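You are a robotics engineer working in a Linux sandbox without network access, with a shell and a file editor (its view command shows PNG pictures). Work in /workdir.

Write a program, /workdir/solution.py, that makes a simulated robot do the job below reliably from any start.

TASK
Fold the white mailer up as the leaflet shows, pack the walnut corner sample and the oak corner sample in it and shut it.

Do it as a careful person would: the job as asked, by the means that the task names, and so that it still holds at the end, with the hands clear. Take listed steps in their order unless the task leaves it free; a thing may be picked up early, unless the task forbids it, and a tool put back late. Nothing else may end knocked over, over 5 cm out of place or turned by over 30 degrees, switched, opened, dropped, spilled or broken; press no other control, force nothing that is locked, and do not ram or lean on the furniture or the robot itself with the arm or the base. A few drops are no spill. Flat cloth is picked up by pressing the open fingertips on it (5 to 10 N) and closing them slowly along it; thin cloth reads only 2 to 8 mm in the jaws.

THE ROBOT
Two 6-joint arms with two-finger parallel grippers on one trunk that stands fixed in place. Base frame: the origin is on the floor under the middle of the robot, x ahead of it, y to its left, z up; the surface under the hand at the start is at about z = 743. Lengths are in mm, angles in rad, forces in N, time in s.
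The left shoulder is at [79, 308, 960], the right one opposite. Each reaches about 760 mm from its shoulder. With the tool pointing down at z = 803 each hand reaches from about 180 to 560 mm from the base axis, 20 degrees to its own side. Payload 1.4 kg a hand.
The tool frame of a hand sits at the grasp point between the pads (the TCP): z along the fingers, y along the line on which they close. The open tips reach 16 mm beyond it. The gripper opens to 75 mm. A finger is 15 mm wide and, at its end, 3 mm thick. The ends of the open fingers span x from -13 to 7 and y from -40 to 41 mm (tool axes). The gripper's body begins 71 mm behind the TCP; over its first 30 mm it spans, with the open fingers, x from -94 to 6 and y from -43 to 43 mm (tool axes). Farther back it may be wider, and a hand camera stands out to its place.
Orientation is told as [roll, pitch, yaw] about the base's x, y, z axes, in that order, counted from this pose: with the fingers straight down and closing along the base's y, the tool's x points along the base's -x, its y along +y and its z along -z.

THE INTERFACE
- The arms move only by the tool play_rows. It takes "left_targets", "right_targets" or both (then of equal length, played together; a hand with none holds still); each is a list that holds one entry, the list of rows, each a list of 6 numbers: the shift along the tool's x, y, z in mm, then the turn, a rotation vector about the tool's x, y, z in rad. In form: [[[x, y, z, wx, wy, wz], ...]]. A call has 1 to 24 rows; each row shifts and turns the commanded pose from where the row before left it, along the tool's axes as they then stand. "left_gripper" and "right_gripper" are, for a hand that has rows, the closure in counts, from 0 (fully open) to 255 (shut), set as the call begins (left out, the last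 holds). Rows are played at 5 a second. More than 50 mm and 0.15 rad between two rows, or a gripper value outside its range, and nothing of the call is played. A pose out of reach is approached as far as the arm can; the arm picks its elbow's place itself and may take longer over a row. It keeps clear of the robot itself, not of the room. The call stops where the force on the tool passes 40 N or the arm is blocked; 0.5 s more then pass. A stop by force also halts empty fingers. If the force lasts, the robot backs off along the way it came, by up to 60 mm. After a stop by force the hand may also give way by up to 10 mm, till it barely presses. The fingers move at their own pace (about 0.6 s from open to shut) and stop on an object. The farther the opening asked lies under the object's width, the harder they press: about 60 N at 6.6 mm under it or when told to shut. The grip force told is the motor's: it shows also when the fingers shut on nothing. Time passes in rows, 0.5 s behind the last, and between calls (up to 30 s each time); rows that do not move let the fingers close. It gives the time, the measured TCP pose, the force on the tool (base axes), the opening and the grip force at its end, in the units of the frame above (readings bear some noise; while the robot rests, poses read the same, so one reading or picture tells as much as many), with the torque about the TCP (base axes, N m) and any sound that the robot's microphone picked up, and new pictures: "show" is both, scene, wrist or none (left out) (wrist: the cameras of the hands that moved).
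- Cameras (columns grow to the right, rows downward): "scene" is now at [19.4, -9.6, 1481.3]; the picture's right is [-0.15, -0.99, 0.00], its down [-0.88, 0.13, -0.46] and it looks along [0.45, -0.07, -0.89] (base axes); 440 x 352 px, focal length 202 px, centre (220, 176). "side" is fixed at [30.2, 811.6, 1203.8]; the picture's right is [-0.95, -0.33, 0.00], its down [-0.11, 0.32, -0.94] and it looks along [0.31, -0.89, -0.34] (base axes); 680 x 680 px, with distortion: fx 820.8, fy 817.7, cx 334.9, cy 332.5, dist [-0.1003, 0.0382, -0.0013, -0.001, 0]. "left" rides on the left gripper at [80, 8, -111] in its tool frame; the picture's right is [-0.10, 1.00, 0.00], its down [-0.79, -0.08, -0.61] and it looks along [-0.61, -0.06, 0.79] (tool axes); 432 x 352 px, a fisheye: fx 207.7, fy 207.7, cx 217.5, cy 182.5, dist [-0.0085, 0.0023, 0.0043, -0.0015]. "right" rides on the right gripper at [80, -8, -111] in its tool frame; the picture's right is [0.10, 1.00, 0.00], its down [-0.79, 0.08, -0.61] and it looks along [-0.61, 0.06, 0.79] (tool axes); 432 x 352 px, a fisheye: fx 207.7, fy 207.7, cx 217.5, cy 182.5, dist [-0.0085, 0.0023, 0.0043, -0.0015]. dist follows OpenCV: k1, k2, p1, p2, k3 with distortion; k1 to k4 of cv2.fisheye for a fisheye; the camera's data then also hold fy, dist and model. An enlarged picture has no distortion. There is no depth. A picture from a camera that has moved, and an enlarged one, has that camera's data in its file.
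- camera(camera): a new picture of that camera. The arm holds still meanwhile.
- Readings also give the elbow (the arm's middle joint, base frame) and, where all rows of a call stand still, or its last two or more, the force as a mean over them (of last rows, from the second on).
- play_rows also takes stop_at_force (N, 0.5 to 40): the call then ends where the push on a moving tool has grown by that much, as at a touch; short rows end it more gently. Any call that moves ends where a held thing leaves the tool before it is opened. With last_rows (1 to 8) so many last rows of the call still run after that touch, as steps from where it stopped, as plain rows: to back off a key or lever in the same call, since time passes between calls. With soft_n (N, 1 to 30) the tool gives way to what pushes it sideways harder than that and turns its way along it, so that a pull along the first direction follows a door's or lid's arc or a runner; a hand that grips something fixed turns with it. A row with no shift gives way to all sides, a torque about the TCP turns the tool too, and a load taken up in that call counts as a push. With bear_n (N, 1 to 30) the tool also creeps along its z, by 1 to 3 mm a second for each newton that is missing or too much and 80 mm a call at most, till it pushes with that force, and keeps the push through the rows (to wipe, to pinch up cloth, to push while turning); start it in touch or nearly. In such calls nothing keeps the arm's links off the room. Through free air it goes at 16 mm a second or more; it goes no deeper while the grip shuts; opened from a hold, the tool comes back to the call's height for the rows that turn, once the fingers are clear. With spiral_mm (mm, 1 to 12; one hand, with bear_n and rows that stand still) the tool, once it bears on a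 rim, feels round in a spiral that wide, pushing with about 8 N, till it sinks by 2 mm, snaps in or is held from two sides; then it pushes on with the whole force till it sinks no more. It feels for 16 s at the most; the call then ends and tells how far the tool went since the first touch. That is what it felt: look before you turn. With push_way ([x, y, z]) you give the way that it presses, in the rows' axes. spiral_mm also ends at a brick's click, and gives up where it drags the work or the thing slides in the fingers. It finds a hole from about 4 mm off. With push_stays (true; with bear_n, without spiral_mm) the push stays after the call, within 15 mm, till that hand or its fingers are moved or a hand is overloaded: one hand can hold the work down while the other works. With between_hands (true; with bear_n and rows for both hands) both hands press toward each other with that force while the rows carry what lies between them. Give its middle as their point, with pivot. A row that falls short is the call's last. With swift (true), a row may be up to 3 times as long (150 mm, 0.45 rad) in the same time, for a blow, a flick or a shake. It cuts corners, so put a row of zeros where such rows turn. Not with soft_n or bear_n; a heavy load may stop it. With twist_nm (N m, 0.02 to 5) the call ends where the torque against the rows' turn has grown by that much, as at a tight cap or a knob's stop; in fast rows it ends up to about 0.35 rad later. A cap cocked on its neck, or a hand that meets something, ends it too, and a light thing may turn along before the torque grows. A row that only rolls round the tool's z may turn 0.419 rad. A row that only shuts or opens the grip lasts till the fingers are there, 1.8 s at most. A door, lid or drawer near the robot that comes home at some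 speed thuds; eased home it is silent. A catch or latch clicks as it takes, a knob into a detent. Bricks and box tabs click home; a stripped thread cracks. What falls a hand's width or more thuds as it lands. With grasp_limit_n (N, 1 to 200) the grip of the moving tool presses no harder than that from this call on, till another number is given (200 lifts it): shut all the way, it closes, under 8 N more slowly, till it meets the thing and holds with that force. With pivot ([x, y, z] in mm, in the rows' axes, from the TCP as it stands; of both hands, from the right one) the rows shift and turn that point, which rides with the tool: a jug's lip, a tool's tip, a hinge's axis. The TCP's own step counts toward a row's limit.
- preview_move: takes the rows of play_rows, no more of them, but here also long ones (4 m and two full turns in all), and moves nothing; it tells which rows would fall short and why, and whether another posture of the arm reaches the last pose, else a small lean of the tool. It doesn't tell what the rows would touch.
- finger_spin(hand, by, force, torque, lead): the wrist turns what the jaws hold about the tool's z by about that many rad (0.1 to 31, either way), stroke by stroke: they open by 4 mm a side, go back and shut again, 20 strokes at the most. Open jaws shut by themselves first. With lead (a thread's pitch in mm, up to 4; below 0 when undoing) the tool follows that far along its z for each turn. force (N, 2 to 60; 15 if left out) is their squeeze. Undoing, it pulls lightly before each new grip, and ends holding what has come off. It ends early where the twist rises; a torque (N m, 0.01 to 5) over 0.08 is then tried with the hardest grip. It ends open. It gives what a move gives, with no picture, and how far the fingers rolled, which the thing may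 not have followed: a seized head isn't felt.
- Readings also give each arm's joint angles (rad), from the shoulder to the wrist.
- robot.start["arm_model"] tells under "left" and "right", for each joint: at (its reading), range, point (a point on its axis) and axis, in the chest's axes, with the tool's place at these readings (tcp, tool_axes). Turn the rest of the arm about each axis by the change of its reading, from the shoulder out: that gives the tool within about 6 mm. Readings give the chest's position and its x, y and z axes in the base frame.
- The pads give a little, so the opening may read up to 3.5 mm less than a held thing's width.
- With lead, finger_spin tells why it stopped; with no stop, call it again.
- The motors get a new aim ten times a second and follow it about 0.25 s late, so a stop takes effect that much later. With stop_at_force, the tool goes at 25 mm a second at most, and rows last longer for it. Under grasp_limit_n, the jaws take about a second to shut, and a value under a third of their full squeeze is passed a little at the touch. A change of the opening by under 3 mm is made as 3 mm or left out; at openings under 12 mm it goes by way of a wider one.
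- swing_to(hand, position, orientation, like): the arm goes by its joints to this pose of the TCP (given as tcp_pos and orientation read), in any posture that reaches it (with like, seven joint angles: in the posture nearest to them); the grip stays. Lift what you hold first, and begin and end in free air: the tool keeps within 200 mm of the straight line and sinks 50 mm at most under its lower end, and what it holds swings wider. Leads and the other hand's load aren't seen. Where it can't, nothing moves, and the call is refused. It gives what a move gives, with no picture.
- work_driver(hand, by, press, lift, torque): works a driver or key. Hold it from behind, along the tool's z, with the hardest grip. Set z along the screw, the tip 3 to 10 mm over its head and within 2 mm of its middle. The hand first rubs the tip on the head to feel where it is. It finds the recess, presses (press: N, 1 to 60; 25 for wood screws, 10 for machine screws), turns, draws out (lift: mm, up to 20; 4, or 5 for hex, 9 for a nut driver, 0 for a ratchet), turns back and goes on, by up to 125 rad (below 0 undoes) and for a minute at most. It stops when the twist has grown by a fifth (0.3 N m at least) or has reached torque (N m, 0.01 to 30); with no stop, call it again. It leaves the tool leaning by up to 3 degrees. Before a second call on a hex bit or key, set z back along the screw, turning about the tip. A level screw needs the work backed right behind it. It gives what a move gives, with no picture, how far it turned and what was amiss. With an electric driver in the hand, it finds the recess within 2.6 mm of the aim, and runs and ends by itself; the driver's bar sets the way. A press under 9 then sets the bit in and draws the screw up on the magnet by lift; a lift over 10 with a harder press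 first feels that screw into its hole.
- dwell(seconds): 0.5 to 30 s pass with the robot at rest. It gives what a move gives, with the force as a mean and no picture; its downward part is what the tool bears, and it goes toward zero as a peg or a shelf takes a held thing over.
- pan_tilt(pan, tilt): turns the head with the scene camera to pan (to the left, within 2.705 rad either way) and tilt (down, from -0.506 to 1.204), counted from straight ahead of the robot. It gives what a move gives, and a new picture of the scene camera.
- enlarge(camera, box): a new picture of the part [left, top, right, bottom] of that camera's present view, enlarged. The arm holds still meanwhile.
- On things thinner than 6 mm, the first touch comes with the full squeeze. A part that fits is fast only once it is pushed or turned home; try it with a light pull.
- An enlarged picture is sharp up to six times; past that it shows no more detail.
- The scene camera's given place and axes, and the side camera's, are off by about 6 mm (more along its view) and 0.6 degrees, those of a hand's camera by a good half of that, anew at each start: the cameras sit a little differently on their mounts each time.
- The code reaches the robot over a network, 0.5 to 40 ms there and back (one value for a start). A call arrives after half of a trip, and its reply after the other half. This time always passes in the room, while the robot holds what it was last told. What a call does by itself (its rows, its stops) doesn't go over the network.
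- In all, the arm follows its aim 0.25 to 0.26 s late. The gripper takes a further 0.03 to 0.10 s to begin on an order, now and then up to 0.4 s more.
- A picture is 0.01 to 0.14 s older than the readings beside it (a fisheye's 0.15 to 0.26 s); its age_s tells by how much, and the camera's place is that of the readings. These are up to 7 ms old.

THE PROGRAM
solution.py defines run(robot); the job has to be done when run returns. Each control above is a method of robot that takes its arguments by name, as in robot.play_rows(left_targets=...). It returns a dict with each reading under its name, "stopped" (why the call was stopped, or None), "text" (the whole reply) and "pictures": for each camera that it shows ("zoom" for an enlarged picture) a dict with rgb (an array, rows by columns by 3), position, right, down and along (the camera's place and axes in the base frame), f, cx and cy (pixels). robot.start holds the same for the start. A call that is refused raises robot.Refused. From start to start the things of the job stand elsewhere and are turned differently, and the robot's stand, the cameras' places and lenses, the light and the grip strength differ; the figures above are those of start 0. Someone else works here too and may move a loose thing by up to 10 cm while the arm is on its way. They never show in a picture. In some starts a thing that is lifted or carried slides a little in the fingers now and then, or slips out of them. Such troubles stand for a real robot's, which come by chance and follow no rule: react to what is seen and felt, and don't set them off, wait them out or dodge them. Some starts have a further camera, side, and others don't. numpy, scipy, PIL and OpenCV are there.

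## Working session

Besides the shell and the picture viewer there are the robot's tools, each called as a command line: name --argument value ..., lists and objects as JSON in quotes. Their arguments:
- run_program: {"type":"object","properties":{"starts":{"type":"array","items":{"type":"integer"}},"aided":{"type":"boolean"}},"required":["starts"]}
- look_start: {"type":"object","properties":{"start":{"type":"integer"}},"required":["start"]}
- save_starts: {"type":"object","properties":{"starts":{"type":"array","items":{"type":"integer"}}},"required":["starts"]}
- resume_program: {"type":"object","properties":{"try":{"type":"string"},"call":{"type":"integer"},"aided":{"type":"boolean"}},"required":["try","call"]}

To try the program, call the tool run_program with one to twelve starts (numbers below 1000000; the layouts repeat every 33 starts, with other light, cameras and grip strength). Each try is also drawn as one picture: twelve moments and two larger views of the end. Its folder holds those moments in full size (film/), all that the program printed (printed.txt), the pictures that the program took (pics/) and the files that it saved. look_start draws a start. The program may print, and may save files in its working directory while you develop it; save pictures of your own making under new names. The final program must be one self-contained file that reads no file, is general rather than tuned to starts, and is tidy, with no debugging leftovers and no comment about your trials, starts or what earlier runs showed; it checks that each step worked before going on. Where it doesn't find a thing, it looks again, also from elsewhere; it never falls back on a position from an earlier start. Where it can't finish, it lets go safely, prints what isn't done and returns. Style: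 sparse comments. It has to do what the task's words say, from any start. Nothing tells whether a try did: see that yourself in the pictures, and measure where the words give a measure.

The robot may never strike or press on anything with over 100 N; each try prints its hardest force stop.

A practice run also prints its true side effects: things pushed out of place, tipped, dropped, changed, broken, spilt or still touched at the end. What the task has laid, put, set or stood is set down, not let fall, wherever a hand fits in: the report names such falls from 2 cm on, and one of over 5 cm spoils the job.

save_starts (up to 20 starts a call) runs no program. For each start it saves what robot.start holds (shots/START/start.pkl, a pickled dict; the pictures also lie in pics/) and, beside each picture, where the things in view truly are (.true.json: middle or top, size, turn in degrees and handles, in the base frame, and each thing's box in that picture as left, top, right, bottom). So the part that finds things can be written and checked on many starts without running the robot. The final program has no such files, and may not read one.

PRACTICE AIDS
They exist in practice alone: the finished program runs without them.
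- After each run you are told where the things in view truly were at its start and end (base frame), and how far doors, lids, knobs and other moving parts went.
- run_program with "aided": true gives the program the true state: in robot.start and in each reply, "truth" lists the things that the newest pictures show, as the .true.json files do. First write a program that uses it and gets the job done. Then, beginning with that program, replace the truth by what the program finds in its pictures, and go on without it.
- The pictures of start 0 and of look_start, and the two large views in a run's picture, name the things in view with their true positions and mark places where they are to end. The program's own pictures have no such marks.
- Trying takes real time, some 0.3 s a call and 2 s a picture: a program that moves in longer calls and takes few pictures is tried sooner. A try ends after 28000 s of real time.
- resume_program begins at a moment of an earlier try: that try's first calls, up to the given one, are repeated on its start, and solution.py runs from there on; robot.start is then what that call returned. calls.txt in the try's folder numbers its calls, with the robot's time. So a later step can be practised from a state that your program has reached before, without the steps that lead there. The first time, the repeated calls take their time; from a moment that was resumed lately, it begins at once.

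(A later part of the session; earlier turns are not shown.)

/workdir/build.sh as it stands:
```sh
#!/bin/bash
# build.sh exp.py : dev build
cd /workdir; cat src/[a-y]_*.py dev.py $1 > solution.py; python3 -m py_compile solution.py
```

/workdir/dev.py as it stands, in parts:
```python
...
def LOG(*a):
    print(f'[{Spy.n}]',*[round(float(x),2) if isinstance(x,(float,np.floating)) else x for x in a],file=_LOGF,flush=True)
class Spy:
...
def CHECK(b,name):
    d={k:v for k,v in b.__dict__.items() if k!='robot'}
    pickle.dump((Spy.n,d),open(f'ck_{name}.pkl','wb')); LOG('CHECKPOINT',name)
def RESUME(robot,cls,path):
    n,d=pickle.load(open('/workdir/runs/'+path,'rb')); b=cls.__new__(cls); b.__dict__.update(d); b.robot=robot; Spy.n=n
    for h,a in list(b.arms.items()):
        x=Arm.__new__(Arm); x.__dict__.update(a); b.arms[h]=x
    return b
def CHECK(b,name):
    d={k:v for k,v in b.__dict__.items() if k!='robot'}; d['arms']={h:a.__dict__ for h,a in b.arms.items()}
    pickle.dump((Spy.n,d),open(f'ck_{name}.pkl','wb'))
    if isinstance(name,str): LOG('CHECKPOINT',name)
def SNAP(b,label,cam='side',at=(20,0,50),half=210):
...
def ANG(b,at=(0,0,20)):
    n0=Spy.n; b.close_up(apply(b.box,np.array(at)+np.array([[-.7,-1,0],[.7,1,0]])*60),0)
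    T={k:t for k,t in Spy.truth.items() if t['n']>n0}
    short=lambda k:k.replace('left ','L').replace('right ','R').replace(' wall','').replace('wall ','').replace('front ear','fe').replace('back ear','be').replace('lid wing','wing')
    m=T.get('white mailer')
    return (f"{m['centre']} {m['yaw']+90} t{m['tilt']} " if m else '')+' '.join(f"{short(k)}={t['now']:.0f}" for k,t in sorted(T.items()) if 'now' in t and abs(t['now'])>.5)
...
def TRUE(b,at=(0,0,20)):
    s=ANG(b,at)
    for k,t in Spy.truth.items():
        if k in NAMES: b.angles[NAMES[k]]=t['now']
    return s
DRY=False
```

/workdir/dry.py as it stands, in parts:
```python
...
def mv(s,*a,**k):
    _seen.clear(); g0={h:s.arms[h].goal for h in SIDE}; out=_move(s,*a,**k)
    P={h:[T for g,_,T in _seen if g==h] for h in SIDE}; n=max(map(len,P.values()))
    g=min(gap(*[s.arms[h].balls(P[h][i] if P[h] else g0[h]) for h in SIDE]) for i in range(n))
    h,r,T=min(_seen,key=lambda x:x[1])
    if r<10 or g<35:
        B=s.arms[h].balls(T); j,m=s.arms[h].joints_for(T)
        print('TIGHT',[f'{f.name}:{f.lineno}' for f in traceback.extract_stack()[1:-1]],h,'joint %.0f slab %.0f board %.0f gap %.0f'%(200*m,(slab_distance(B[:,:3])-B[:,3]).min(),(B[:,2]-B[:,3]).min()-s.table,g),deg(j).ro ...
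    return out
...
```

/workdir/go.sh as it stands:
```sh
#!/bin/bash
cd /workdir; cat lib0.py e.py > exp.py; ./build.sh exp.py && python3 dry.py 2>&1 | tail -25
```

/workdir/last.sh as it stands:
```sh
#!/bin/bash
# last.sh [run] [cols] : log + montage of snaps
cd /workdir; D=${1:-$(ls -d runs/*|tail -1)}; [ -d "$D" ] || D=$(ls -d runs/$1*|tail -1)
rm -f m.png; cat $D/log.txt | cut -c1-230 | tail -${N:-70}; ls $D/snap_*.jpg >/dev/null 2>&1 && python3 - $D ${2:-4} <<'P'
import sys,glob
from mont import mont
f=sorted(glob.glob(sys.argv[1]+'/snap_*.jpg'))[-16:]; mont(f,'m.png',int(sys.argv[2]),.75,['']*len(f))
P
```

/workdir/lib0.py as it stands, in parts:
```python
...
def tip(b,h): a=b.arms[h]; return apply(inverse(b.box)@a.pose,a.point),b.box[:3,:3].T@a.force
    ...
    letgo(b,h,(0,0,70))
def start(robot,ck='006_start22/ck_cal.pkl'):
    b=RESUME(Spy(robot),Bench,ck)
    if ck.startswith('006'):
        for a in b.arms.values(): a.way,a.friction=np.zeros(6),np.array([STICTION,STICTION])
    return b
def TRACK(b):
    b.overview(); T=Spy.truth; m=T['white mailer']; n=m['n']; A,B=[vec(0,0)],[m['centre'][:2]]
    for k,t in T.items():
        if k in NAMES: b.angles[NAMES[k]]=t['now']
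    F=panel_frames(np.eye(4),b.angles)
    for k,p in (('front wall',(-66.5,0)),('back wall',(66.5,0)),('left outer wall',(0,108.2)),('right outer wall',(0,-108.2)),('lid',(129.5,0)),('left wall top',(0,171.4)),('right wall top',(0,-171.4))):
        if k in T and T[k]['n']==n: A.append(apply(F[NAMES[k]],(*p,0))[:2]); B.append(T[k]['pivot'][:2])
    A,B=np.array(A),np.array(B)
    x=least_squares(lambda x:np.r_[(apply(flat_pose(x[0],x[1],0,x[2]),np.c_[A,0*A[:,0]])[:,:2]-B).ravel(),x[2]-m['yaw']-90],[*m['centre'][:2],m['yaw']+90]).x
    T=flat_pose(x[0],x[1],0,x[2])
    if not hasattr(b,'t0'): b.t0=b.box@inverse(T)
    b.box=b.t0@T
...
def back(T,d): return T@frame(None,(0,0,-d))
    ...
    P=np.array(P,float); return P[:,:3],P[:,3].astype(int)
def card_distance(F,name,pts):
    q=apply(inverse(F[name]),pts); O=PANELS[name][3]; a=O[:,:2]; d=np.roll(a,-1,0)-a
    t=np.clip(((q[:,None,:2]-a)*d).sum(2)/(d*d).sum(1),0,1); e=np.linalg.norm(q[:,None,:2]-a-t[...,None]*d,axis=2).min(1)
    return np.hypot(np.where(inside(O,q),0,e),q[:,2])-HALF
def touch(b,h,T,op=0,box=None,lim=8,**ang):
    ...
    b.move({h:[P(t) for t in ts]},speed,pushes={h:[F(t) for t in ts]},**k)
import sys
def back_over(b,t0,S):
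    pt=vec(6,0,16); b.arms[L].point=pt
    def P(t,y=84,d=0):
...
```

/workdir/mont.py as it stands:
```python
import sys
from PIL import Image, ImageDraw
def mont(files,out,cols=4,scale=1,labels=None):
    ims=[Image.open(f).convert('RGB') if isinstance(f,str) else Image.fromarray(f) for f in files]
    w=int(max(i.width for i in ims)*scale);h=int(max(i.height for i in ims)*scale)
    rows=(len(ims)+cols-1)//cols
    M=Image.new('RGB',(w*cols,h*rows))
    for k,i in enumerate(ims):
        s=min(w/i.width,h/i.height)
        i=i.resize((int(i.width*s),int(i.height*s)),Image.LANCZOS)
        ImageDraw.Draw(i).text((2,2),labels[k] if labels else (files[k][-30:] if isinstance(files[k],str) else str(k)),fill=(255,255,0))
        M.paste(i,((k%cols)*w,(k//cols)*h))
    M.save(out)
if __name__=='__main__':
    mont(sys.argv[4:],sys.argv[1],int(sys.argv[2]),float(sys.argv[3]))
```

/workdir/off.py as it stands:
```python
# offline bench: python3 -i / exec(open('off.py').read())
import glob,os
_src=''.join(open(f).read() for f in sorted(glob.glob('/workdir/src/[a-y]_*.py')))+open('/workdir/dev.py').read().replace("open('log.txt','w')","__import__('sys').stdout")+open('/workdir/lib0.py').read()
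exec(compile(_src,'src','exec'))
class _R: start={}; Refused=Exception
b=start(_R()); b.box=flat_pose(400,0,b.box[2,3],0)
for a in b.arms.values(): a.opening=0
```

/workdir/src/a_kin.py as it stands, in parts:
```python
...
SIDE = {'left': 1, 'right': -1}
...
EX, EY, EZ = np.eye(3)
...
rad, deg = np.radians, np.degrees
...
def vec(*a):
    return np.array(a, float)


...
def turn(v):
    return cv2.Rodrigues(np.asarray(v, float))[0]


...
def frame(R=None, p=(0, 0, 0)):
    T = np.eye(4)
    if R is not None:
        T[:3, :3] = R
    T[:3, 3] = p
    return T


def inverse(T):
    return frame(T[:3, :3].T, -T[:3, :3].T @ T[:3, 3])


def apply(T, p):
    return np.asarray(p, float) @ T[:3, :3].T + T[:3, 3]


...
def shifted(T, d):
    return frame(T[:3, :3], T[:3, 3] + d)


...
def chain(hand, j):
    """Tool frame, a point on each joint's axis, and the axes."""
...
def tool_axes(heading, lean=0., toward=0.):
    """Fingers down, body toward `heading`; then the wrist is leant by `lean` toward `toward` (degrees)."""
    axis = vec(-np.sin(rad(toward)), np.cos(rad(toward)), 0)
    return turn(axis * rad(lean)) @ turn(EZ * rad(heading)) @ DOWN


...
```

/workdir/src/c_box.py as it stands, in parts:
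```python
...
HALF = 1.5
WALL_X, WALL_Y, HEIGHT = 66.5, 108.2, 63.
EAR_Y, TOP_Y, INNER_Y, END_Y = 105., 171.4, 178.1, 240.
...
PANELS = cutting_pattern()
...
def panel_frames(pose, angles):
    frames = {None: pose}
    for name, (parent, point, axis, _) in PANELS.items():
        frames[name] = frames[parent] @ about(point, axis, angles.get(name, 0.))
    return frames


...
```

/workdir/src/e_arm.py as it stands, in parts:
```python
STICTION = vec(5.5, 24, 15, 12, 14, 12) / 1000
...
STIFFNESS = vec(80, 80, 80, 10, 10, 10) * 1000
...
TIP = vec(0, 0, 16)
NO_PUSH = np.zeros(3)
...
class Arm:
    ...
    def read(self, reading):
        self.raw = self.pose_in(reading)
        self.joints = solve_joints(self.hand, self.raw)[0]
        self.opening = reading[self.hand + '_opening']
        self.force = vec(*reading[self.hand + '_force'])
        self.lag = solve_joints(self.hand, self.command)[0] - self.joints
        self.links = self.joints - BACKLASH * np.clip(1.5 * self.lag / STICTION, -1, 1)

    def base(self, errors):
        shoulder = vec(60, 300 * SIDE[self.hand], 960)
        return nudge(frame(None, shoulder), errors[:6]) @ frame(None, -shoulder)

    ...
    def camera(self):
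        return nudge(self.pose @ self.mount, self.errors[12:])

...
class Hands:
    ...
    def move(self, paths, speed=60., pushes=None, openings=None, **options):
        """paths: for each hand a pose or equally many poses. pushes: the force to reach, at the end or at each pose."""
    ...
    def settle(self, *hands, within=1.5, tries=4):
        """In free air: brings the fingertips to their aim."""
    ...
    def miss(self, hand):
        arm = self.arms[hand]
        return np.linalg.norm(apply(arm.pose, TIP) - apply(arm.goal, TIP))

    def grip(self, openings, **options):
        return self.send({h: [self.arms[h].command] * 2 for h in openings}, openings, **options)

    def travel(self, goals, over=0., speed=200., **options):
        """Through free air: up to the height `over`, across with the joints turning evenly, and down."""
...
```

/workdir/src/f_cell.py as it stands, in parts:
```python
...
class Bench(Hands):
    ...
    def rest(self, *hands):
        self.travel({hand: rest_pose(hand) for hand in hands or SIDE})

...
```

```bash
cd /workdir && cp lib0.py lib_old.py && python3 - <<'P'
import re
s=open('lib_old.py').read()
def get(name):
    m=list(re.finditer(r'^def %s\(.*?(?=^def |^L,R|^import |\Z)'%name,s,re.S|re.M)); return m[-1].group(0)
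out="import sys\nL,R='left','right'\n"+''.join(get(n) for n in ('tip','TRACK','why','cloud','card_distance','touch'))
out+='''def start(robot,ck='006_start22/ck_cal.pkl'):
    b=RESUME(Spy(robot),Folder,ck)
    if ck.startswith('006'):
        for a in b.arms.values(): a.way,a.friction=np.zeros(6),np.array([STICTION,STICTION])
    return b
def _look(b,label=''):
    if not DRY: TRACK(b); LOG('look',label,TRUE(b))
Folder.look=_look
def SEE(b,h,label,at=(0,0,30)):
    if not DRY: LOG(label,tip(b,h)[0],'miss',b.miss(h),'op',b.arms[h].opening,ANG(b,at))
def HIT(b,h,T,op,label,lim=3,**ang):
    if DRY:
        s=touch(b,h,T,op,lim=lim,**ang).replace(' ear','ear')
        s=' '.join(x for x in s.split() if not x.startswith('tip') or int(x.split(':')[1])<-1)
        if s: print('   hit',label,s)
'''
open('lib0.py','w').write(out)
P
cat > src/g_fold.py <<'E'
def crease_moment(width, angle):
    return width * (0.6 + 0.003 * angle)


def outward(panel):
    return np.cross(EZ, PANELS[panel][2])


def across(out, lean, side, flip):
    """Jaws that close along `out`; the wrist leans by `lean` toward `out` and by `side` toward the camera."""
    heading = deg(np.arctan2(out[1], out[0])) + 90 * flip
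    return turn(np.cross(EZ, out) * rad(lean)) @ tool_axes(heading, side, heading + 180)


def outer_pad(R, out, opening):
    """The lowest corner of the pad that lies toward `out`, in the tool's axes."""
    return vec(np.clip(-40 * R[2, 0], -6, 6), opening / 2 * np.sign(R[:, 1] @ out), 16)


class Folder(Bench):
    """The single folds. Places and directions are in the axes of the mailer's base."""

    def spot(self, panel, point, angles=None):
        return apply(panel_frames(np.eye(4), {**self.angles, **(angles or {})})[panel], point)

    def at(self, place, R, point=TIP):
        return self.box @ frame(R, vec(*place) - R @ point)

    def way(self, direction):
        return np.asarray(direction, float) @ self.box[:3, :3].T

    def where(self, hand, point=TIP):
        return apply(inverse(self.box) @ self.arms[hand].pose, point)

    def reach(self, hand, T, over, opening, within=None):
        self.travel({hand: T}, self.table + over, openings={hand: opening}, grasp_limit_n=200)
        if within:
            self.settle(hand, within=within)

    def stroke(self, hand, pose, force, steps, speed=50., **options):
        return self.move({hand: [pose(t) for t in steps]}, speed, {hand: self.way([force(t) for t in steps])}, **options)

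    def press(self, hand, place, R, over, force=20.):
        self.arms[hand].point = TIP
        self.reach(hand, self.at((*place, 14), R), over, 0, 3)
        self.move({hand: self.at((*place, 1), R)}, 20)
        self.move({}, pushes={hand: -force * EZ})

    def hold_base(self, hand):
        s = SIDE[hand]
        self.press(hand, (0, 45 * s), tool_axes(-90 * s, 22, 90 * s), 120)

    def lift_off(self, hand, by=(0, 0, 60)):
        self.move({}, pushes={hand: NO_PUSH})
        self.move({hand: shifted(self.arms[hand].goal, self.way(by))}, 100)

    def pry(self, hand, panel, edge, flip, side, angle, squeeze=10, weight=18., over=60):
        """One finger stands behind the crease; the other takes the flat panel by its edge and tips it up."""
        arm, out = self.arms[hand], outward(panel)
        R = across(out, 3, side, flip)
        pad, edge = outer_pad(R, out, 75), vec(*edge, -HALF) + 3.5 * out
        arm.point = pad * (1, 0, 1)
        self.reach(hand, self.at(edge + 8 * EZ, R, pad), over, 75, 1.5)
        self.move({hand: self.at(edge - 1.5 * EZ, R, pad)}, 20)
        self.move({}, pushes={hand: -8 * EZ})
        self.grip({hand: 64})
        arm.point = pad * (1, -arm.opening / 75, 1)
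        heel = self.where(hand, arm.point)
        poses = [self.at(heel, across(out, -t, side, flip), arm.point) for t in (0, angle / 2, angle)]
        self.move({hand: poses[0]}, 20, {hand: -weight * EZ}, {hand: 35}, grasp_limit_n=squeeze)
        self.move({hand: poses[1:]}, 35)
        return arm.opening > 42

    def end_pry(self, hand, panel):
        self.grip({hand: 75})
        T = shifted(self.arms[hand].goal, self.way(25 * EZ + 4 * outward(panel)))
        self.move({hand: [T, shifted(T, 25 * EZ)]}, 60, {hand: [NO_PUSH] * 2})

    def pry_side(self, hand):
        s = SIDE[hand]
        held = self.pry(hand, hand + ' inner', (-10, END_Y * s), -s, 0, 42)
        self.end_pry(hand, hand + ' inner')
        return held

    def pry_front(self):
        held = self.pry('left', 'front', (-129.7, 50), 1, 20, 32, 14, 22)
        self.end_pry('left', 'front')
        return held

    def fold_front(self):
        """A pad lifts the loosened wall by its edge and bends it far over, since it springs back."""
        arm, edge, begin = self.arms['left'], vec(-129.7, 62, -HALF), self.angles['front']

        def pose(t, off=0.):
            place = (self.spot('front', edge, {'front': t}) - 13 * EZ if t < 85 else
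                     self.spot('front', edge + 13 * EX, {'front': t}))
            R = across(-EX, np.interp(t, (30, 60, 90, 150), (6, 12, 4, -8)), 18, 1)
            return self.at((place[0] - off, place[1], max(place[2], 0.5)), R, arm.point)

        def force(t):
            normal, along = vec(np.sin(rad(t)), 0, np.cos(rad(t))), vec(-np.cos(rad(t)), 0, np.sin(rad(t)))
            moment = min(crease_moment(211, t), 15 * (t - begin))
            return moment / (63 if t < 85 else 50) * normal - np.interp(t, (20, 70, 100, 130), (6, 0, 0, 1.5)) * along

        R = across(-EX, 0, 18, 1)
        arm.point = outer_pad(R, -EX, 64)
        self.reach('left', shifted(pose(begin, 6), 4 * EZ), 70, 64, 2)
        self.move({'left': [pose(begin, 5), pose(begin, -1)]}, 20)
        self.move({}, pushes={'left': self.way(force(begin))})
        self.stroke('left', pose, force, np.linspace(begin, max(begin, 75), 8)[1:], 40)
        arm.point = outer_pad(R, -EX, 25)
        self.stroke('left', pose, force, (84, 92, 100, 110, 120, 130, 140, 148), 40, openings={'left': 25})
        SEE(self, 'left', 'front peak')
        self.robot.dwell(seconds=10)
        self.stroke('left', pose, lambda t: force(t) * (t - 90) / 70, (135, 120, 105, 95), 40)
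        self.move({'left': [pose(85), pose(72), pose(65, 6)]}, 15, {'left': [NO_PUSH] * 3})
        self.lift_off('left')

    def pin(self, t, y=None, off=0.):
        """The shut left fingers, lying under the lid while the back wall stands at t."""
        def by(angles, values):
            return np.interp(t, angles, values)
        point = (by((30, 70), (210, 172)), y or by((10, 28), (128, 84)), by((28, 80), (-22, -3)) - off)
        R = tool_axes(by((50, 90), (0, -5)), by((10, 28, 50, 130), (57, 80, 78, 70)), by((50, 90), (90, 85)))
        return self.at(self.spot('back', point, {'back': t}), R, vec(6, 0, 16))

    def slip_under_lid(self):
        self.arms['left'].point = vec(6, 0, 16)
        self.reach('left', self.pin(11, 175), 120, 0, 3)
        held = self.pry('right', 'back', (126.5, -120), -1, 10, 16, 14, 22, 120)
        SEE(self, 'right', 'pried')
        if held:
            self.move({'left': [self.pin(11), self.pin(14)]}, 50)
        self.end_pry('right', 'back')
        return held

    def fold_back(self, begin):
        def force(t):
            return vec(-np.sin(rad(t)), 0, np.cos(rad(t))) * min(crease_moment(211, t), 4 * max(0, t - begin)) / 105
        self.stroke('left', self.pin, force, [t for t in (20, 28, 40, 55, 70, 85, 100, 115, 130, 138, 147) if t > begin])
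        SEE(self, 'left', 'back peak')
        self.robot.dwell(seconds=10)
        self.stroke('left', self.pin, lambda t: force(t) * (t - 85) / 60, (130, 115, 100, 90), 40)
        self.move({'left': [self.pin(80), self.pin(70)]}, 12, {'left': [NO_PUSH] * 2})
        self.move({'left': [self.pin(62, 84, 10), self.pin(62, 190, 10)]}, 100)

    def fold_ear(self, hand, wall):
        s, name, arm = SIDE[hand], f'{hand} {wall} ear', self.arms[hand]
        arm.point = vec(-7, 0, 16)

        def pose(t, off=0.):
            place = self.spot(name, (96 if wall == 'back' else -96, 155 * s, -4 - off), {name: t})
            return self.at(place, tool_axes(-95 * s, np.interp(t, (20, 80), (48, 42)), 95 * s), arm.point)

        def force(t):
            return panel_frames(np.eye(4), {**self.angles, name: t})[name][:3, 2] * crease_moment(57, t) / 50

        begin = self.angles.get(name, 0)
        self.reach(hand, shifted(pose(begin, 16), self.way((0, 25 * s, 50))), 130, 0)
        self.move({hand: pose(begin, 16)}, 80)
        self.stroke(hand, pose, force, [*np.linspace(begin, 150, 10), 135, 115, 100])
        self.move({hand: [pose(85), pose(70)]}, 15, {hand: [NO_PUSH] * 2})
        self.move({hand: shifted(pose(70, 10), 70 * EZ)}, 100)

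    def clamp_ears(self, hand):
        """The jaws draw the two ears of one side together and down, which holds both walls upright."""
        s, arm = SIDE[hand], self.arms[hand]
        corners = np.array([self.spot(f'{hand} {wall} ear', (x, 150 * s, 0)) for wall, x in (('front', -121), ('back', 121))])
        y, z, R = corners[:, 1].mean(), corners[:, 2].max(), tool_axes(90 * s, 52, 90 * s)
        arm.point = vec(-22, 0, -6)
        self.reach(hand, self.at((0, y, z + 14), R, arm.point), 130, 75, 2.5)
        self.move({hand: self.at((0, y, z - 3), R, arm.point)}, 20, {hand: -3 * EZ})
        for opening in (60, 46):
            self.move({hand: self.at((0, y, 55), R, arm.point)}, 20, {hand: -6 * EZ}, {hand: opening})
        self.move({}, pushes={hand: -12 * EZ})

    def side_pose(self, hand, y, z, lean, point=TIP):
        s = SIDE[hand]
        return self.at((-15, s * y, z), across(s * EY, lean, np.interp(lean, (20, 60), (20, 10)), -s), point)

    def raise_side(self, hand):
        s = SIDE[hand]
        self.arms[hand].point = TIP

        def pose(t):
            radius, a = np.interp(t, (20, 80), (88, 58)), rad(t)
            return self.side_pose(hand, WALL_Y + radius * np.cos(a) + 3 * np.sin(a),
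                                  max(5, radius * np.sin(a) - 4 * np.cos(a)), np.interp(t, (5, 25), (62, 78)))

        def force(t):
            return vec(0, -s * np.sin(rad(t)), np.cos(rad(t))) * np.interp(t, (0, 15, 90), (0, 1, 2.5))

        self.reach(hand, self.side_pose(hand, 255, 5, 62), 130, 0, 2.5)
        for ts in ((0, 10, 20), (35, 50), (65, 80, 90)):
            self.stroke(hand, pose, force, ts)
            SEE(self, hand, ts[-1], (0, 100 * s, 50))

    def roll_side(self, hand):
        """One finger stays on the outer wall; the other wipes the inner wall over and down."""
        s, arm = SIDE[hand], self.arms[hand]

        def jaws(k):
            top = np.interp(k, (20, 140, 180), (5, 90, 90))
            angles = {hand + ' outer': 90, hand + ' top': top, hand + ' inner': k - top}
            inner = self.spot(hand + ' inner', (0, s * (INNER_Y + np.interp(k, (20, 180), (17, 46))), -HALF), angles)
            outer = vec(0, s * (WALL_Y + HALF), np.interp(k, (130, 180), (36, 17)))
            span, middle = inner - outer, (inner + outer) / 2
            return self.side_pose(hand, s * middle[1], middle[2], deg(np.arctan2(span[2], -s * span[1]))), np.linalg.norm(span)

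        for k in (20, 50, 80, 105, 125, 140, 150, 158, 165, 172, 178):
            T, opening = jaws(k)
            push = self.way(-3 * s * EY) * (k < 160) + np.interp(k, (20, 50), (0, 4)) * T[:3, 2]
            self.move({hand: T}, 35, {hand: push}, {hand: opening}, grasp_limit_n=20)
            SEE(self, hand, f'{k} {opening:.0f}', (0, 100 * s, 50))
            HIT(self, hand, T, opening, k, **{hand + ' outer': 90, hand + ' top': k / 2, hand + ' inner': k / 2, 'back': 91, 'front': 91})


E
cat > e.py <<'E'
def run(robot):
    b=start(robot); b.look()
    D=lambda **k: DRY and b.angles.update({a.replace('_',' '):v for a,v in k.items()})
    for h in (L,R): LOG(b.pry_side(h)); b.look()
    b.rest(R)
    for i in range(4):
        LOG(b.pry_front()); b.look(); D(front=10)
        if b.angles['front']>7: break
    b.move({L:shifted(b.arms[L].goal,b.way((0,40,20)))},100)
    b.press(R,(30,-50),tool_axes(100,45,-100),110,22); b.fold_front(); b.look(); D(front=80)
    b.lift_off(R); SNAP(b,'front')
    for i in range(3):
        if b.slip_under_lid() or DRY: break
    b.look(); SNAP(b,'under')
    b.press(R,(-38,-85),tool_axes(0,62,-90),110,24)
    b.fold_back(0); b.look(); D(back=78); b.lift_off(R,(0,-20,60)); SNAP(b,'back')
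E
./go.sh
```

```text
TIGHT ['run:1041', 'pry_side:777', 'end_pry:772'] right joint 30 slab 140 board 97 gap 31 [ 34.  55.  65.  79. -37.  36.] [ -10. -202.   72.]
TIGHT ['run:1042', 'rest:643', 'travel:602'] right joint 30 slab 140 board 97 gap 31 [ 34.  55.  65.  79. -37.  36.] [ -10. -202.   72.]
TIGHT ['run:1050', 'slip_under_lid:824', 'reach:731', 'travel:602'] left joint -19 slab 150 board 16 gap 71 [ 10.  93.  14.  74. -56.   2.] [218. 175.   6.]
TIGHT ['run:1050', 'slip_under_lid:825', 'pry:758', 'reach:731', 'travel:602'] right joint -10 slab 186 board 181 gap 250 [ 25.  63.  30.  91.  -9. 110.] [  93. -126.  103.]
TIGHT ['run:1052', 'press:740', 'reach:731', 'travel:602'] right joint 90 slab 125 board 18 gap 276 [ 13.  49. 107.  15.  62.  13.] [-38. -85.  14.]
TIGHT ['run:1052', 'press:741'] right joint 90 slab 125 board 5 gap 399 [ 13.  51. 107.  13.  62.  13.] [-38. -85.   1.]
TIGHT ['run:1052', 'press:742'] right joint 90 slab 125 board 5 gap 399 [ 13.  51. 107.  13.  62.  13.] [-38. -85.   1.]
TIGHT ['run:1053', 'fold_back:835', 'stroke:736'] left joint -6 slab 150 board 16 gap 283 [ 10.  93.  14.  74. -56.   2.] [209. 175.   6.]
TIGHT ['run:1053', 'lift_off:749'] right joint 90 slab 125 board 5 gap 417 [ 13.  51. 107.  13.  62.  13.] [-38. -85.   1.]
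TIGHT ['run:1053', 'lift_off:750'] right joint 90 slab 125 board 5 gap 417 [ 13.  51. 107.  13.  62.  13.] [-38. -85.   1.]
dry ok
```

```bash
cd /workdir && python3 - <<'P'
s=open('src/g_fold.py').read()
s=s.replace("(by((30, 70), (210, 172))","(by((30, 70), (186, 172))").replace("tool_axes(by((50, 90), (0, -5)), by((10, 28, 50, 130), (57, 80, 78, 70)), by((50, 90), (90, 85)))","tool_axes(by((30, 90), (8, -5)), by((10, 28, 50, 130), (57, 80, 78, 70)), by((30, 90), (98, 85)))")
s=s.replace("(126.5, -120), -1, 10, 16","(126.5, -120), 1, 15, 17")
open('src/g_fold.py','w').write(s)
P
sed -i 's/for h in (L,R): LOG(b.pry_side(h)); b.look()/for h in (R,L):\n        LOG(b.pry_side(h)); b.look()\n        if h==R: b.rest(R)/; /^    b.rest(R)$/d' e.py; sed -i 's/if r<10 or g<35/if r<4 or g<30 or (slab_distance(s.arms[h].balls(T)[:,:3])-s.arms[h].balls(T)[:,3]).min()<22/' dry.py; ./go.sh
```

```text
TIGHT ['run:1053', 'press:740', 'reach:731', 'travel:602'] right joint 90 slab 125 board 18 gap 303 [ 13.  49. 107.  15.  62.  13.] [-38. -85.  14.]
dry ok
```

resume_program --try "006_start22" --call 45 --aided true

```text
start 22: the program ran to its end; ended at 311 s after 143 calls; force stops 0; side effects: none; picture: runs/053_start22/film.png
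truly, at the start (base frame, mm): white mailer middle [394.0, 32.0, 758.0], turned -81.0 degrees; walnut corner sample middle [514.0, 326.0, 766.0], turned -88.0 degrees; white mailer inside top [398.0, 32.0, 759.0], turned -81.0 degrees; oak corner sample middle [520.0, -260.0, 766.0], turned -50.0 degrees; white mailer left front ear middle [277.0, 150.0, 758.0], turned to -0.0 degrees (shut 90.0, open 0.0); white mailer left outer wall middle [372.0, 170.0, 758.0], turned to 0.0 degrees (shut 90.0, open 0.0); white mailer left wall top middle [366.0, 204.0, 758.0], turned to -0.0 degrees (shut 90.0, open 0.0); white mailer left inner wall middle [361.0, 238.0, 758.0], turned to -0.0 degrees (shut 90.0, open 0.0); white mailer front wall middle [297.0, 16.0, 758.0], turned to 0.0 degrees (shut 90.0, open 0.0); white mailer left back ear middle [468.0, 180.0, 758.0], turned to 0.0 degrees (shut 90.0, open 0.0); white mailer back wall middle [491.0, 47.0, 758.0], turned to 0.0 degrees (shut 90.0, open 0.0); white mailer right front ear middle [320.0, -117.0, 758.0], turned to -0.0 degrees (shut 90.0, open 0.0); white mailer left lid wing middle [568.0, 182.0, 758.0], turned to 0.0 degrees (shut 90.0, open 0.0); white mailer right outer wall middle [416.0, -106.0, 758.0], turned to 0.0 degrees (shut 90.0, open 0.0); white mailer lid middle [586.0, 63.0, 758.0], turned to -0.0 degrees (shut 90.0, open 0.0); packing work board middle [523.0, -49.0, 752.0], turned -81.0 degrees
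truly, at the end (base frame, mm): white mailer middle [392.0, 33.0, 758.0], turned -82.0 degrees; walnut corner sample middle [514.0, 326.0, 766.0], turned -88.0 degrees; white mailer inside top [396.0, 33.0, 759.0], turned -82.0 degrees; oak corner sample middle [520.0, -260.0, 766.0], turned -50.0 degrees; white mailer right outer wall middle [410.0, -106.0, 758.0], turned to 0.0 degrees (shut 90.0, open 0.0); white mailer right front ear middle [314.0, -114.0, 764.0], turned to 0.0 degrees (shut 90.0, open 0.0); white mailer right wall top middle [415.0, -141.0, 758.0], turned to 0.0 degrees (shut 90.0, open 0.0); white mailer right inner wall middle [419.0, -173.0, 767.0], turned to 16.1 degrees (shut 90.0, open 0.0); white mailer left back ear middle [470.0, 179.0, 758.0], turned to 0.0 degrees (shut 90.0, open 0.0); white mailer left lid wing middle [570.0, 178.0, 758.0], turned to 0.1 degrees (shut 90.0, open 0.0); white mailer front wall middle [296.0, 20.0, 765.0], turned to 12.4 degrees (shut 90.0, open 0.0); white mailer right back ear middle [505.0, -88.0, 758.0], turned to 0.0 degrees (shut 90.0, open 0.0); white mailer left inner wall middle [364.0, 239.0, 766.0], turned to 15.3 degrees (shut 90.0, open 0.0); white mailer left wall top middle [369.0, 206.0, 758.0], turned to 0.4 degrees (shut 90.0, open 0.0); packing work board middle [523.0, -49.0, 752.0], turned -81.0 degrees; white mailer left outer wall middle [373.0, 172.0, 758.0], turned to 0.0 degrees (shut 90.0, open 0.0)
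truly, parts that move: white mailer left front ear turns from 90 (shut) to 0 (open) degrees: -0 at the start, -0 to -0 on the way, 0 at the end; white mailer left outer wall turns from 90 (shut) to 0 (open) degrees: 0 at the start, -0.1 to 0.1 on the way, 0 at the end; white mailer left wall top turns from 90 (shut) to 0 (open) degrees: -0 at the start, -0 to 6.4 on the way, 0.4 at the end; white mailer left inner wall turns from 90 (shut) to 0 (open) degrees: -0 at the start, -0 to 40.5 on the way, 15.3 at the end; white mailer front wall turns from 90 (shut) to 0 (open) degrees: 0 at the start, 0 to 34 on the way, 12.4 at the end; white mailer left back ear turns from 90 (shut) to 0 (open) degrees: 0 at the start, 0 to 0 on the way, 0 at the end; white mailer back wall turns from 90 (shut) to 0 (open) degrees: 0 at the start, 0 to 0.5 on the way, 0 at the end; white mailer right front ear turns from 90 (shut) to 0 (open) degrees: -0 at the start, -0 to -0 on the way, 0 at the end
```

```bash
cd /workdir && ./last.sh "" 3
```

```text
[47] look  [394.0, 32.0, 758.0] 9.0 t0 
[58] True
[60] look  [394.0, 32.0, 758.0] 9.0 t0 Rinner=16
[72] True
[74] look  [394.0, 33.0, 758.0] 9.0 t0 Linner=15
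[85] False
[87] look  [393.0, 33.0, 758.0] 9.0 t0 Linner=15
[98] True
[100] look  [394.0, 33.0, 758.0] 9.0 t0 front=9 Linner=15
[114] front peak [-17.8  65.7  19.8] miss 11.07 op 25.1 [395.0, 34.0, 758.0] 8.0 t0 front=12 Linner=15
[121] look  [395.0, 34.0, 758.0] 8.0 t0 front=12 Rinner=16
[124] SNAP front [395.0, 34.0, 758.0] 8.0 tilt 0 front=12 Rinner=16
[138] pried [  48.2 -124.3   -7.2] miss 14.39 op 35.0 [394.0, 34.0, 758.0] 9.0 t0 Linner=15 Rinner=16
[154] pried [  47.2 -121.5   -7.2] miss 15.28 op 33.8 [393.0, 34.0, 758.0] 8.0 t0 Linner=15 Rinner=16
[166] pried [  47.7 -121.6   -7.2] miss 14.45 op 33.4 [392.0, 33.0, 758.0] 8.0 t0 Linner=15 Rinner=16
[170] look  [391.0, 33.0, 758.0] 8.0 t0 Linner=15 Rinner=16
[171] SNAP under [391.0, 33.0, 758.0] 8.0 tilt 0 Linner=15 Rinner=16
[179] back peak [-26.5  86.8  54.5] miss 8.86 op 0.0 [392.0, 33.0, 758.0] 8.0 t0 front=12 Linner=15 Rinner=16
[185] look  [392.0, 33.0, 758.0] 8.0 t0 front=12 Linner=15 Rinner=16
[188] SNAP back [392.0, 33.0, 758.0] 8.0 tilt 0 front=12 Linner=15 Rinner=16
```

```bash
cd /workdir && python3 - <<'P'
s=open('src/g_fold.py').read()
old=s[s.index("        self.grip({hand: 64})"):s.index("        return arm.opening > 42")]
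new='''        self.grip({hand: 64})
        heel = pad * (1, -arm.opening / 75, 1)
        arm.point = heel * (1, 0.75, 1)
        self.move({}, pushes={hand: -weight * EZ})
        r = self.grip({hand: 35}, grasp_limit_n=squeeze)
        LOG('pry', self.where(hand, heel * (1, -1, 1)) - edge + 3.5 * out, arm.opening, r[hand + '_grasp_force'])
        if arm.opening < 50:
            return False
        arm.point = heel
        self.move({hand: [self.at(self.where(hand, heel), across(out, -t, side, flip), heel) for t in (0, angle / 2, angle)]}, 35)
'''
s=s.replace(old,new)
s=s.replace("""        self.stroke('left', pose, force, np.linspace(begin, max(begin, 75), 8)[1:], 40)
""","""        SEE(self, 'left', 'on'); SNAP(self, 'on', 'left', half=20)
        for t in np.linspace(begin, max(begin, 75), 8)[1:]:
            self.stroke('left', pose, force, [t], 40); SEE(self, 'left', t)
            if t < 40: SNAP(self, str(t), 'left', half=20)
        return
""")
open('src/g_fold.py','w').write(s)
s=open('lib0.py').read()
s=s.replace("LOG('look',label,TRUE(b))","LOG('look',label,TRUE(b)); CHECK(b,Spy.n)")
open('lib0.py','w').write(s)
P
cat > e.py <<'E'
def run(robot):
    b=start(robot); b.look()
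    D=lambda **k: DRY and b.angles.update({a.replace('_',' '):v for a,v in k.items()})
    for h in (R,L):
        LOG(b.pry_side(h)); b.look()
        if h==R: b.rest(R)
    for i in range(4):
        LOG(b.pry_front()); b.look(); D(front=10)
        if b.angles['front']>7: break
    b.move({L:shifted(b.arms[L].goal,b.way((0,40,20)))},100)
    b.press(R,(30,-50),tool_axes(100,45,-100),110,22); b.look(); b.fold_front(); b.look()
E
./go.sh
```

```text
dry ok
```

resume_program --try "006_start22" --call 45 --aided true

```text
start 22: the program ran to its end; ended at 193 s after 82 calls; force stops 0; side effects: sample mailer is still touched; sample mailer front is still touched; picture: runs/054_start22/film.png
truly, at the start (base frame, mm): white mailer middle [394.0, 32.0, 758.0], turned -81.0 degrees; walnut corner sample middle [514.0, 326.0, 766.0], turned -88.0 degrees; white mailer inside top [398.0, 32.0, 759.0], turned -81.0 degrees; oak corner sample middle [520.0, -260.0, 766.0], turned -50.0 degrees; white mailer left front ear middle [277.0, 150.0, 758.0], turned to -0.0 degrees (shut 90.0, open 0.0); white mailer left outer wall middle [372.0, 170.0, 758.0], turned to 0.0 degrees (shut 90.0, open 0.0); white mailer left wall top middle [366.0, 204.0, 758.0], turned to -0.0 degrees (shut 90.0, open 0.0); white mailer left inner wall middle [361.0, 238.0, 758.0], turned to -0.0 degrees (shut 90.0, open 0.0); white mailer front wall middle [297.0, 16.0, 758.0], turned to 0.0 degrees (shut 90.0, open 0.0); white mailer left back ear middle [468.0, 180.0, 758.0], turned to 0.0 degrees (shut 90.0, open 0.0); white mailer back wall middle [491.0, 47.0, 758.0], turned to 0.0 degrees (shut 90.0, open 0.0); white mailer right front ear middle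 [320.0, -117.0, 758.0], turned to -0.0 degrees (shut 90.0, open 0.0); white mailer left lid wing middle [568.0, 182.0, 758.0], turned to 0.0 degrees (shut 90.0, open 0.0); white mailer right outer wall middle [416.0, -106.0, 758.0], turned to 0.0 degrees (shut 90.0, open 0.0); white mailer lid middle [586.0, 63.0, 758.0], turned to -0.0 degrees (shut 90.0, open 0.0); packing work board middle [523.0, -49.0, 752.0], turned -81.0 degrees
truly, at the end (base frame, mm): white mailer middle [394.0, 32.0, 758.0], turned -81.0 degrees; walnut corner sample middle [514.0, 326.0, 766.0], turned -88.0 degrees; white mailer inside top [398.0, 32.0, 759.0], turned -81.0 degrees; oak corner sample middle [520.0, -260.0, 766.0], turned -50.0 degrees; white mailer front wall middle [309.0, 19.0, 782.0], turned to 51.0 degrees (shut 90.0, open 0.0); white mailer left front ear middle [290.0, 152.0, 781.0], turned to 0.0 degrees (shut 90.0, open 0.0); white mailer right outer wall middle [416.0, -107.0, 758.0], turned to 0.0 degrees (shut 90.0, open 0.0); white mailer back wall middle [491.0, 47.0, 758.0], turned to 0.0 degrees (shut 90.0, open 0.0); packing work board middle [523.0, -49.0, 752.0], turned -81.0 degrees; white mailer right back ear middle [510.0, -87.0, 758.0], turned to 0.0 degrees (shut 90.0, open 0.0); white mailer right wall top middle [421.0, -141.0, 758.0], turned to 0.8 degrees (shut 90.0, open 0.0); white mailer left outer wall middle [373.0, 170.0, 758.0], turned to 0.0 degrees (shut 90.0, open 0.0); white mailer right front ear middle [330.0, -114.0, 781.0], turned to 0.0 degrees (shut 90.0, open 0.0); white mailer left wall top middle [368.0, 205.0, 758.0], turned to -0.4 degrees (shut 90.0, open 0.0); white mailer right inner wall middle [426.0, -174.0,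 766.0], turned to 15.0 degrees (shut 90.0, open 0.0); white mailer left inner wall middle [363.0, 237.0, 766.0], turned to 15.9 degrees (shut 90.0, open 0.0)
truly, parts that move: white mailer left front ear turns from 90 (shut) to 0 (open) degrees: -0 at the start, -0 to -0 on the way, 0 at the end; white mailer left outer wall turns from 90 (shut) to 0 (open) degrees: 0 at the start, 0 to 0 on the way, 0 at the end; white mailer left wall top turns from 90 (shut) to 0 (open) degrees: -0 at the start, -0.5 to 1 on the way, -0.4 at the end; white mailer left inner wall turns from 90 (shut) to 0 (open) degrees: -0 at the start, -0 to 42.9 on the way, 15.9 at the end; white mailer front wall turns from 90 (shut) to 0 (open) degrees: 0 at the start, 0 to 51 on the way, 51 at the end; white mailer left back ear turns from 90 (shut) to 0 (open) degrees: 0 at the start, 0 to 0 on the way, 0 at the end; white mailer back wall turns from 90 (shut) to 0 (open) degrees: 0 at the start, 0 to 0 on the way, 0 at the end; white mailer right front ear turns from 90 (shut) to 0 (open) degrees: -0 at the start, -0 to -0 on the way, 0 at the end
```

```bash
cd /workdir && ./last.sh "" 4
```

```text
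[47] look  [394.0, 32.0, 758.0] 9.0 t0 
[56] pry [-1.3 -1.  -3.4] 63.8 10.7
[59] True
[61] look  [394.0, 31.0, 758.0] 9.0 t0 Rinner=15 Rtop=1
[71] pry [-3.5  2.1 -2.5] 60.4 10.4
[74] True
[76] look  [393.0, 31.0, 758.0] 9.0 t0 Linner=16
[85] pry [-6.5  3.2 -3.3] 63.8 9.7
[88] True
[90] look  [394.0, 31.0, 758.0] 9.0 t0 front=9 Linner=16 Rtop=1
[99] look  [394.0, 31.0, 758.0] 9.0 t0 front=9 Linner=16 Rinner=15 Rtop=1
[106] on [-126.5   62.9   -0. ] miss 1.85 op 64.2 [394.0, 31.0, 758.0] 9.0 t0 front=9 Rinner=15 Rtop=1
[108] SNAP on [394.0, 31.0, 758.0] 9.0 tilt 0 front=9 Rinner=15 Rtop=1
[110] 18.51 [-124.3   62.9    6.3] miss 2.79 op 64.2 [394.0, 31.0, 758.0] 9.0 t0 front=15 Rinner=15 Rtop=1
[111] SNAP 18.514285714285712 [394.0, 31.0, 758.0] 9.0 tilt 0 front=15 Rinner=15 Rtop=1
[113] 27.93 [-121.6   63.2   14.2] miss 1.89 op 64.6 [394.0, 31.0, 758.0] 9.0 t0 front=23 Rinner=15 Rtop=1
[114] SNAP 27.92857142857143 [394.0, 31.0, 758.0] 9.0 tilt 0 front=23 Rinner=15 Rtop=1
[116] 37.34 [-118.6   63.    21.6] miss 2.95 op 64.2 [394.0, 31.0, 758.0] 9.0 t0 front=30 Rinner=15 Rtop=1
[117] SNAP 37.34285714285714 [394.0, 31.0, 758.0] 9.0 tilt 0 front=30 Rinner=15 Rtop=1
[119] 46.76 [-114.8   63.4   27.3] miss 6.64 op 64.2 [394.0, 31.0, 758.0] 9.0 t0 front=36 Rinner=15 Rtop=1
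[121] 56.17 [-113.5   65.2   33.7] miss 12.48 op 64.2 [394.0, 32.0, 758.0] 9.0 t0 front=38 Rinner=15 Rtop=1
[123] 65.59 [-110.    65.4   37.5] miss 18.0 op 64.6 [394.0, 32.0, 758.0] 9.0 t0 front=43 Rinner=15 Rtop=1
[125] 75.0 [-103.5   65.6   43.7] miss 20.14 op 64.6 [394.0, 32.0, 758.0] 9.0 t0 front=51 Linner=16 Rinner=15 Rtop=1
[127] look  [394.0, 32.0, 758.0] 9.0 t0 front=51 Linner=16 Rinner=15 Rtop=1
```

View /workdir/m.png

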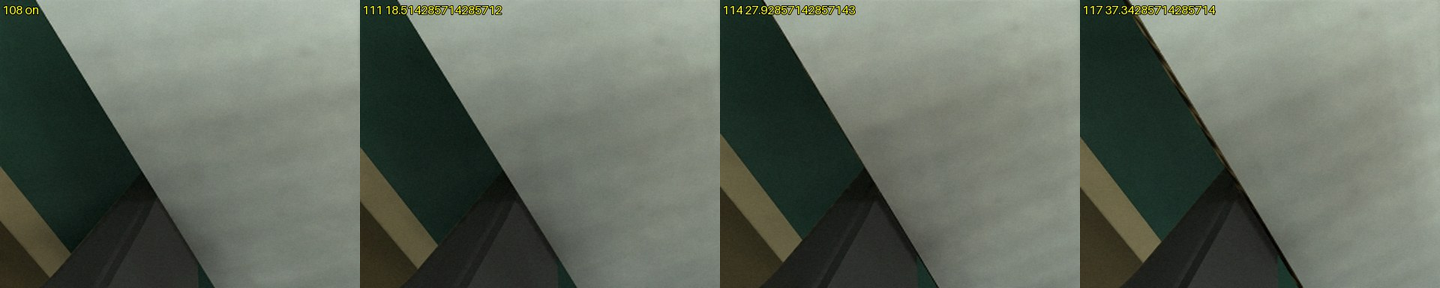

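```bash
cd /workdir && cat > t.py <<'E'
exec(open('off.py').read())
for n in (108,111,114,117,127):
    b=start(_R(),f'054_start22/ck_{n}.pkl'); a=b.arms[L]
    T,points,axes=chain(L,a.joints); J=np.cross(axes,apply(T,a.point)-points)
    tau=STIFFNESS*(a.lag-a.lead); w=1/(STIFFNESS*STICTION)
    F=np.linalg.lstsq(J*w[:,None],tau*w,rcond=None)[0]
    print(n,a.lag*1000,a.lead*1000,b.box[:3,:3].T@F,b.box[:3,:3].T@a.push,(tau-J@F)/STIFFNESS*1000,b.box[:3,:3].T@a.force)
print(a.friction*1000, J@b.box[:3,:3], deg(a.joints)); print(np.linalg.inv(b.box[:3,:3].T@(J.T/STIFFNESS)@J@b.box[:3,:3]).round(2)*100)
E
python3 t.py; grep -v TEXT runs/031_start22/log.txt | cut -c1-170 | head -30
```

```text
108 [ 17.9  17.1 -30.  -63.   80.9  30.3] [  8.4  25.4 -15.7  13.6 -16.1  13.5] [ 5.4 -0.3 -1.8] [ 5.9  0.  -0.9] [ -7.7  -7.   -1.1   0.2  15.2 -10.4] [-8.4  4.8  1.6]
111 [ 21.1 -29.7 -40.3 -67.4  79.8  31.7] [  8.4 -28.4 -15.7  13.6 -16.1  13.5] [ 5.5 -0.2 -0.1] [6.4 0.  0.2] [-5.4  5.8 -7.5  0.8 11.8 -9.8] [-6.8  1.  -5.3]
114 [ 21.2 -31.4 -38.5 -51.   64.9  32.5] [  8.4 -28.4 -15.7  13.6 -16.1  13.5] [4.7 0.3 1.2] [ 5.5  0.  -0.3] [-3.4  6.9 -6.7  0.7  7.1 -5.5] [-7.8 -0.3 -5.3]
117 [ 19.3 -33.4 -37.3 -34.4  89.4  31.4] [  8.4 -28.4 -15.7  13.6  16.1  13.5] [3.9 0.8 2.5] [ 4.6  0.  -0.5] [-3.7  7.5 -6.5  0.6  7.  -4. ] [-5.6 -0.6 -7. ]
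127 [ 26.6  14.7 -38.5 -62.   63.9  43.4] [  8.4  25.4 -15.7  13.6 -16.1  13.5] [5.2 0.7 2.4] [2.7 0.  0.7] [-0.3  3.4 -2.3  0.3 -0.6  2.2] [-10.9   4.5  -0.7]
[[ 5.5 23.9  7.4 12.  14.  12. ]
 [ 6.8 26.9 15.  17.4 14.  12. ]] [[ 260.3  185.     0. ]
 [ -95.4  122.9 -299. ]
 [-251.2  323.5 -226.8]
 [-160.5  206.7  -22.5]
 [ 146.2  108.3  -12.9]
 [  51.1   30.    -4.2]] [-43.   15.9 123.8  22.4  -6.1  38.4]
[[17.  3. -9.]
 [ 3. 19. 19.]
 [-9. 19. 81.]]
[247] 45.0 [-114.1   62.6   27.6] [-112.2   62.    30.6] [-5.1 -1.1 -6.5]
[248] SNAP 45.0 [404.0, -44.0, 758.0] 8.0 tilt 0 back=54 front=37 Lfe=1 Ltop=-1 Rbe=-1 Rfe=1 Rwing=-1
[249] 75 [-83.2  62.2  50.3] [-84.3  62.   47.7] [-8.4  6.2  0.5]
[250] SNAP 75 [404.0, -43.0, 758.0] 8.0 tilt 0 back=54 front=73 Lfe=1 Ltop=-1 Rbe=-1 Rfe=1 Rwing=-1
[251] 100 [-46.   62.1  52.9] [-59.3  62.   49.7] [-7.7  3.9  0.3]
[252] SNAP 100 [404.0, -43.0, 758.0] 8.0 tilt 0 back=54 front=104 Lbe=7 Lfe=1 Ltop=-1 Rbe=-1 Rfe=1
[253] 130 [-25.8  62.   39. ] [-35.4  62.   39.4] [-8.4  4.8  4.3]
[254] SNAP 130 [404.0, -43.0, 758.0] 8.0 tilt 0 back=54 front=135 Lbe=7 Lfe=-1 Linner=43 Ltop=-1 Rbe=-1 Rfe=-1
[255] 150 [-28.8  61.4  30.2] [-23.8  62.   26.4] [-8.7  4.2  8.1]
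[256] SNAP 150 [404.0, -43.0, 758.0] 8.0 tilt 0 back=54 front=139 Lbe=7 Lfe=-8 Linner=43 Ltop=-1 Rbe=-1 Rfe=-8
[257] 176 [-41.5  60.6  17. ] [-16.5  62.    5. ] [-5.9  2.1 12.1]
[258] SNAP 176 [404.0, -43.0, 758.0] 8.0 tilt 0 back=54 front=142 Lbe=7 Lfe=-18 Linner=43 Ltop=-1 Rbe=-1 Rfe=-18
[259] [-47.4  62.3  10.5] [-1.8 -0.5 23.9]
[260] SNAP 20N [404.0, -43.0, 758.0] 8.0 tilt 0 back=54 front=143 Lbe=7 Lfe=-18 Linner=43 Ltop=-1 Rbe=-1 Rfe=-18
[269] SNAP end [405.0, -43.0, 758.0] 8.0 tilt 0 front=80 Lbe=7 Lfe=-5 Linner=43 Ltop=-1 Rbe=-1 Rfe=-5
[270] CHECKPOINT up
```

```bash
cd /workdir && python3 - <<'P'
s=open('src/g_fold.py').read()
a=s.index("        SEE(self, 'left', 'on')"); b=s.index("        arm.point = outer_pad(R, -EX, 25)")
s=s[:a]+"""        self.stroke('left', pose, force, np.linspace(begin, max(begin, 75), 8)[1:], 40)
        SEE(self, 'left', 75)
"""+s[b:]
a=s.index("            normal, along = vec("); b=s.index("        R = across(-EX, 0, 18, 1)")
s=s[:a]+"""            return vec(np.interp(t, (10, 30, 60, 85, 140), (9, 7.5, 5, 3.8, 2.5)), 0, np.interp(t, (30, 90, 140), (1, 0, -4)))

"""+s[b:]
open('src/g_fold.py','w').write(s)
P
cat > e.py <<'E'
def run(robot):
    b=start(robot,'054_start22/ck_99.pkl'); b.look()
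    D=lambda **k: DRY and b.angles.update({a.replace('_',' '):v for a,v in k.items()})
    b.fold_front(); b.look(); D(front=80)
    b.lift_off(R); SNAP(b,'front')
    for i in range(3):
        if b.slip_under_lid() or DRY: break
    else: return
    b.look(); SNAP(b,'under')
    b.press(R,(-38,-85),tool_axes(0,62,-90),110,24)
    b.fold_back(0); b.look(); D(back=78); b.lift_off(R,(0,-20,60)); SNAP(b,'back')
E
./go.sh
```

```text
TIGHT ['run:1050', 'press:740', 'reach:731', 'travel:602'] right joint 90 slab 125 board 18 gap 288 [ 13.  49. 107.  15.  62.  12.] [-38. -85.  14.]
dry ok
```

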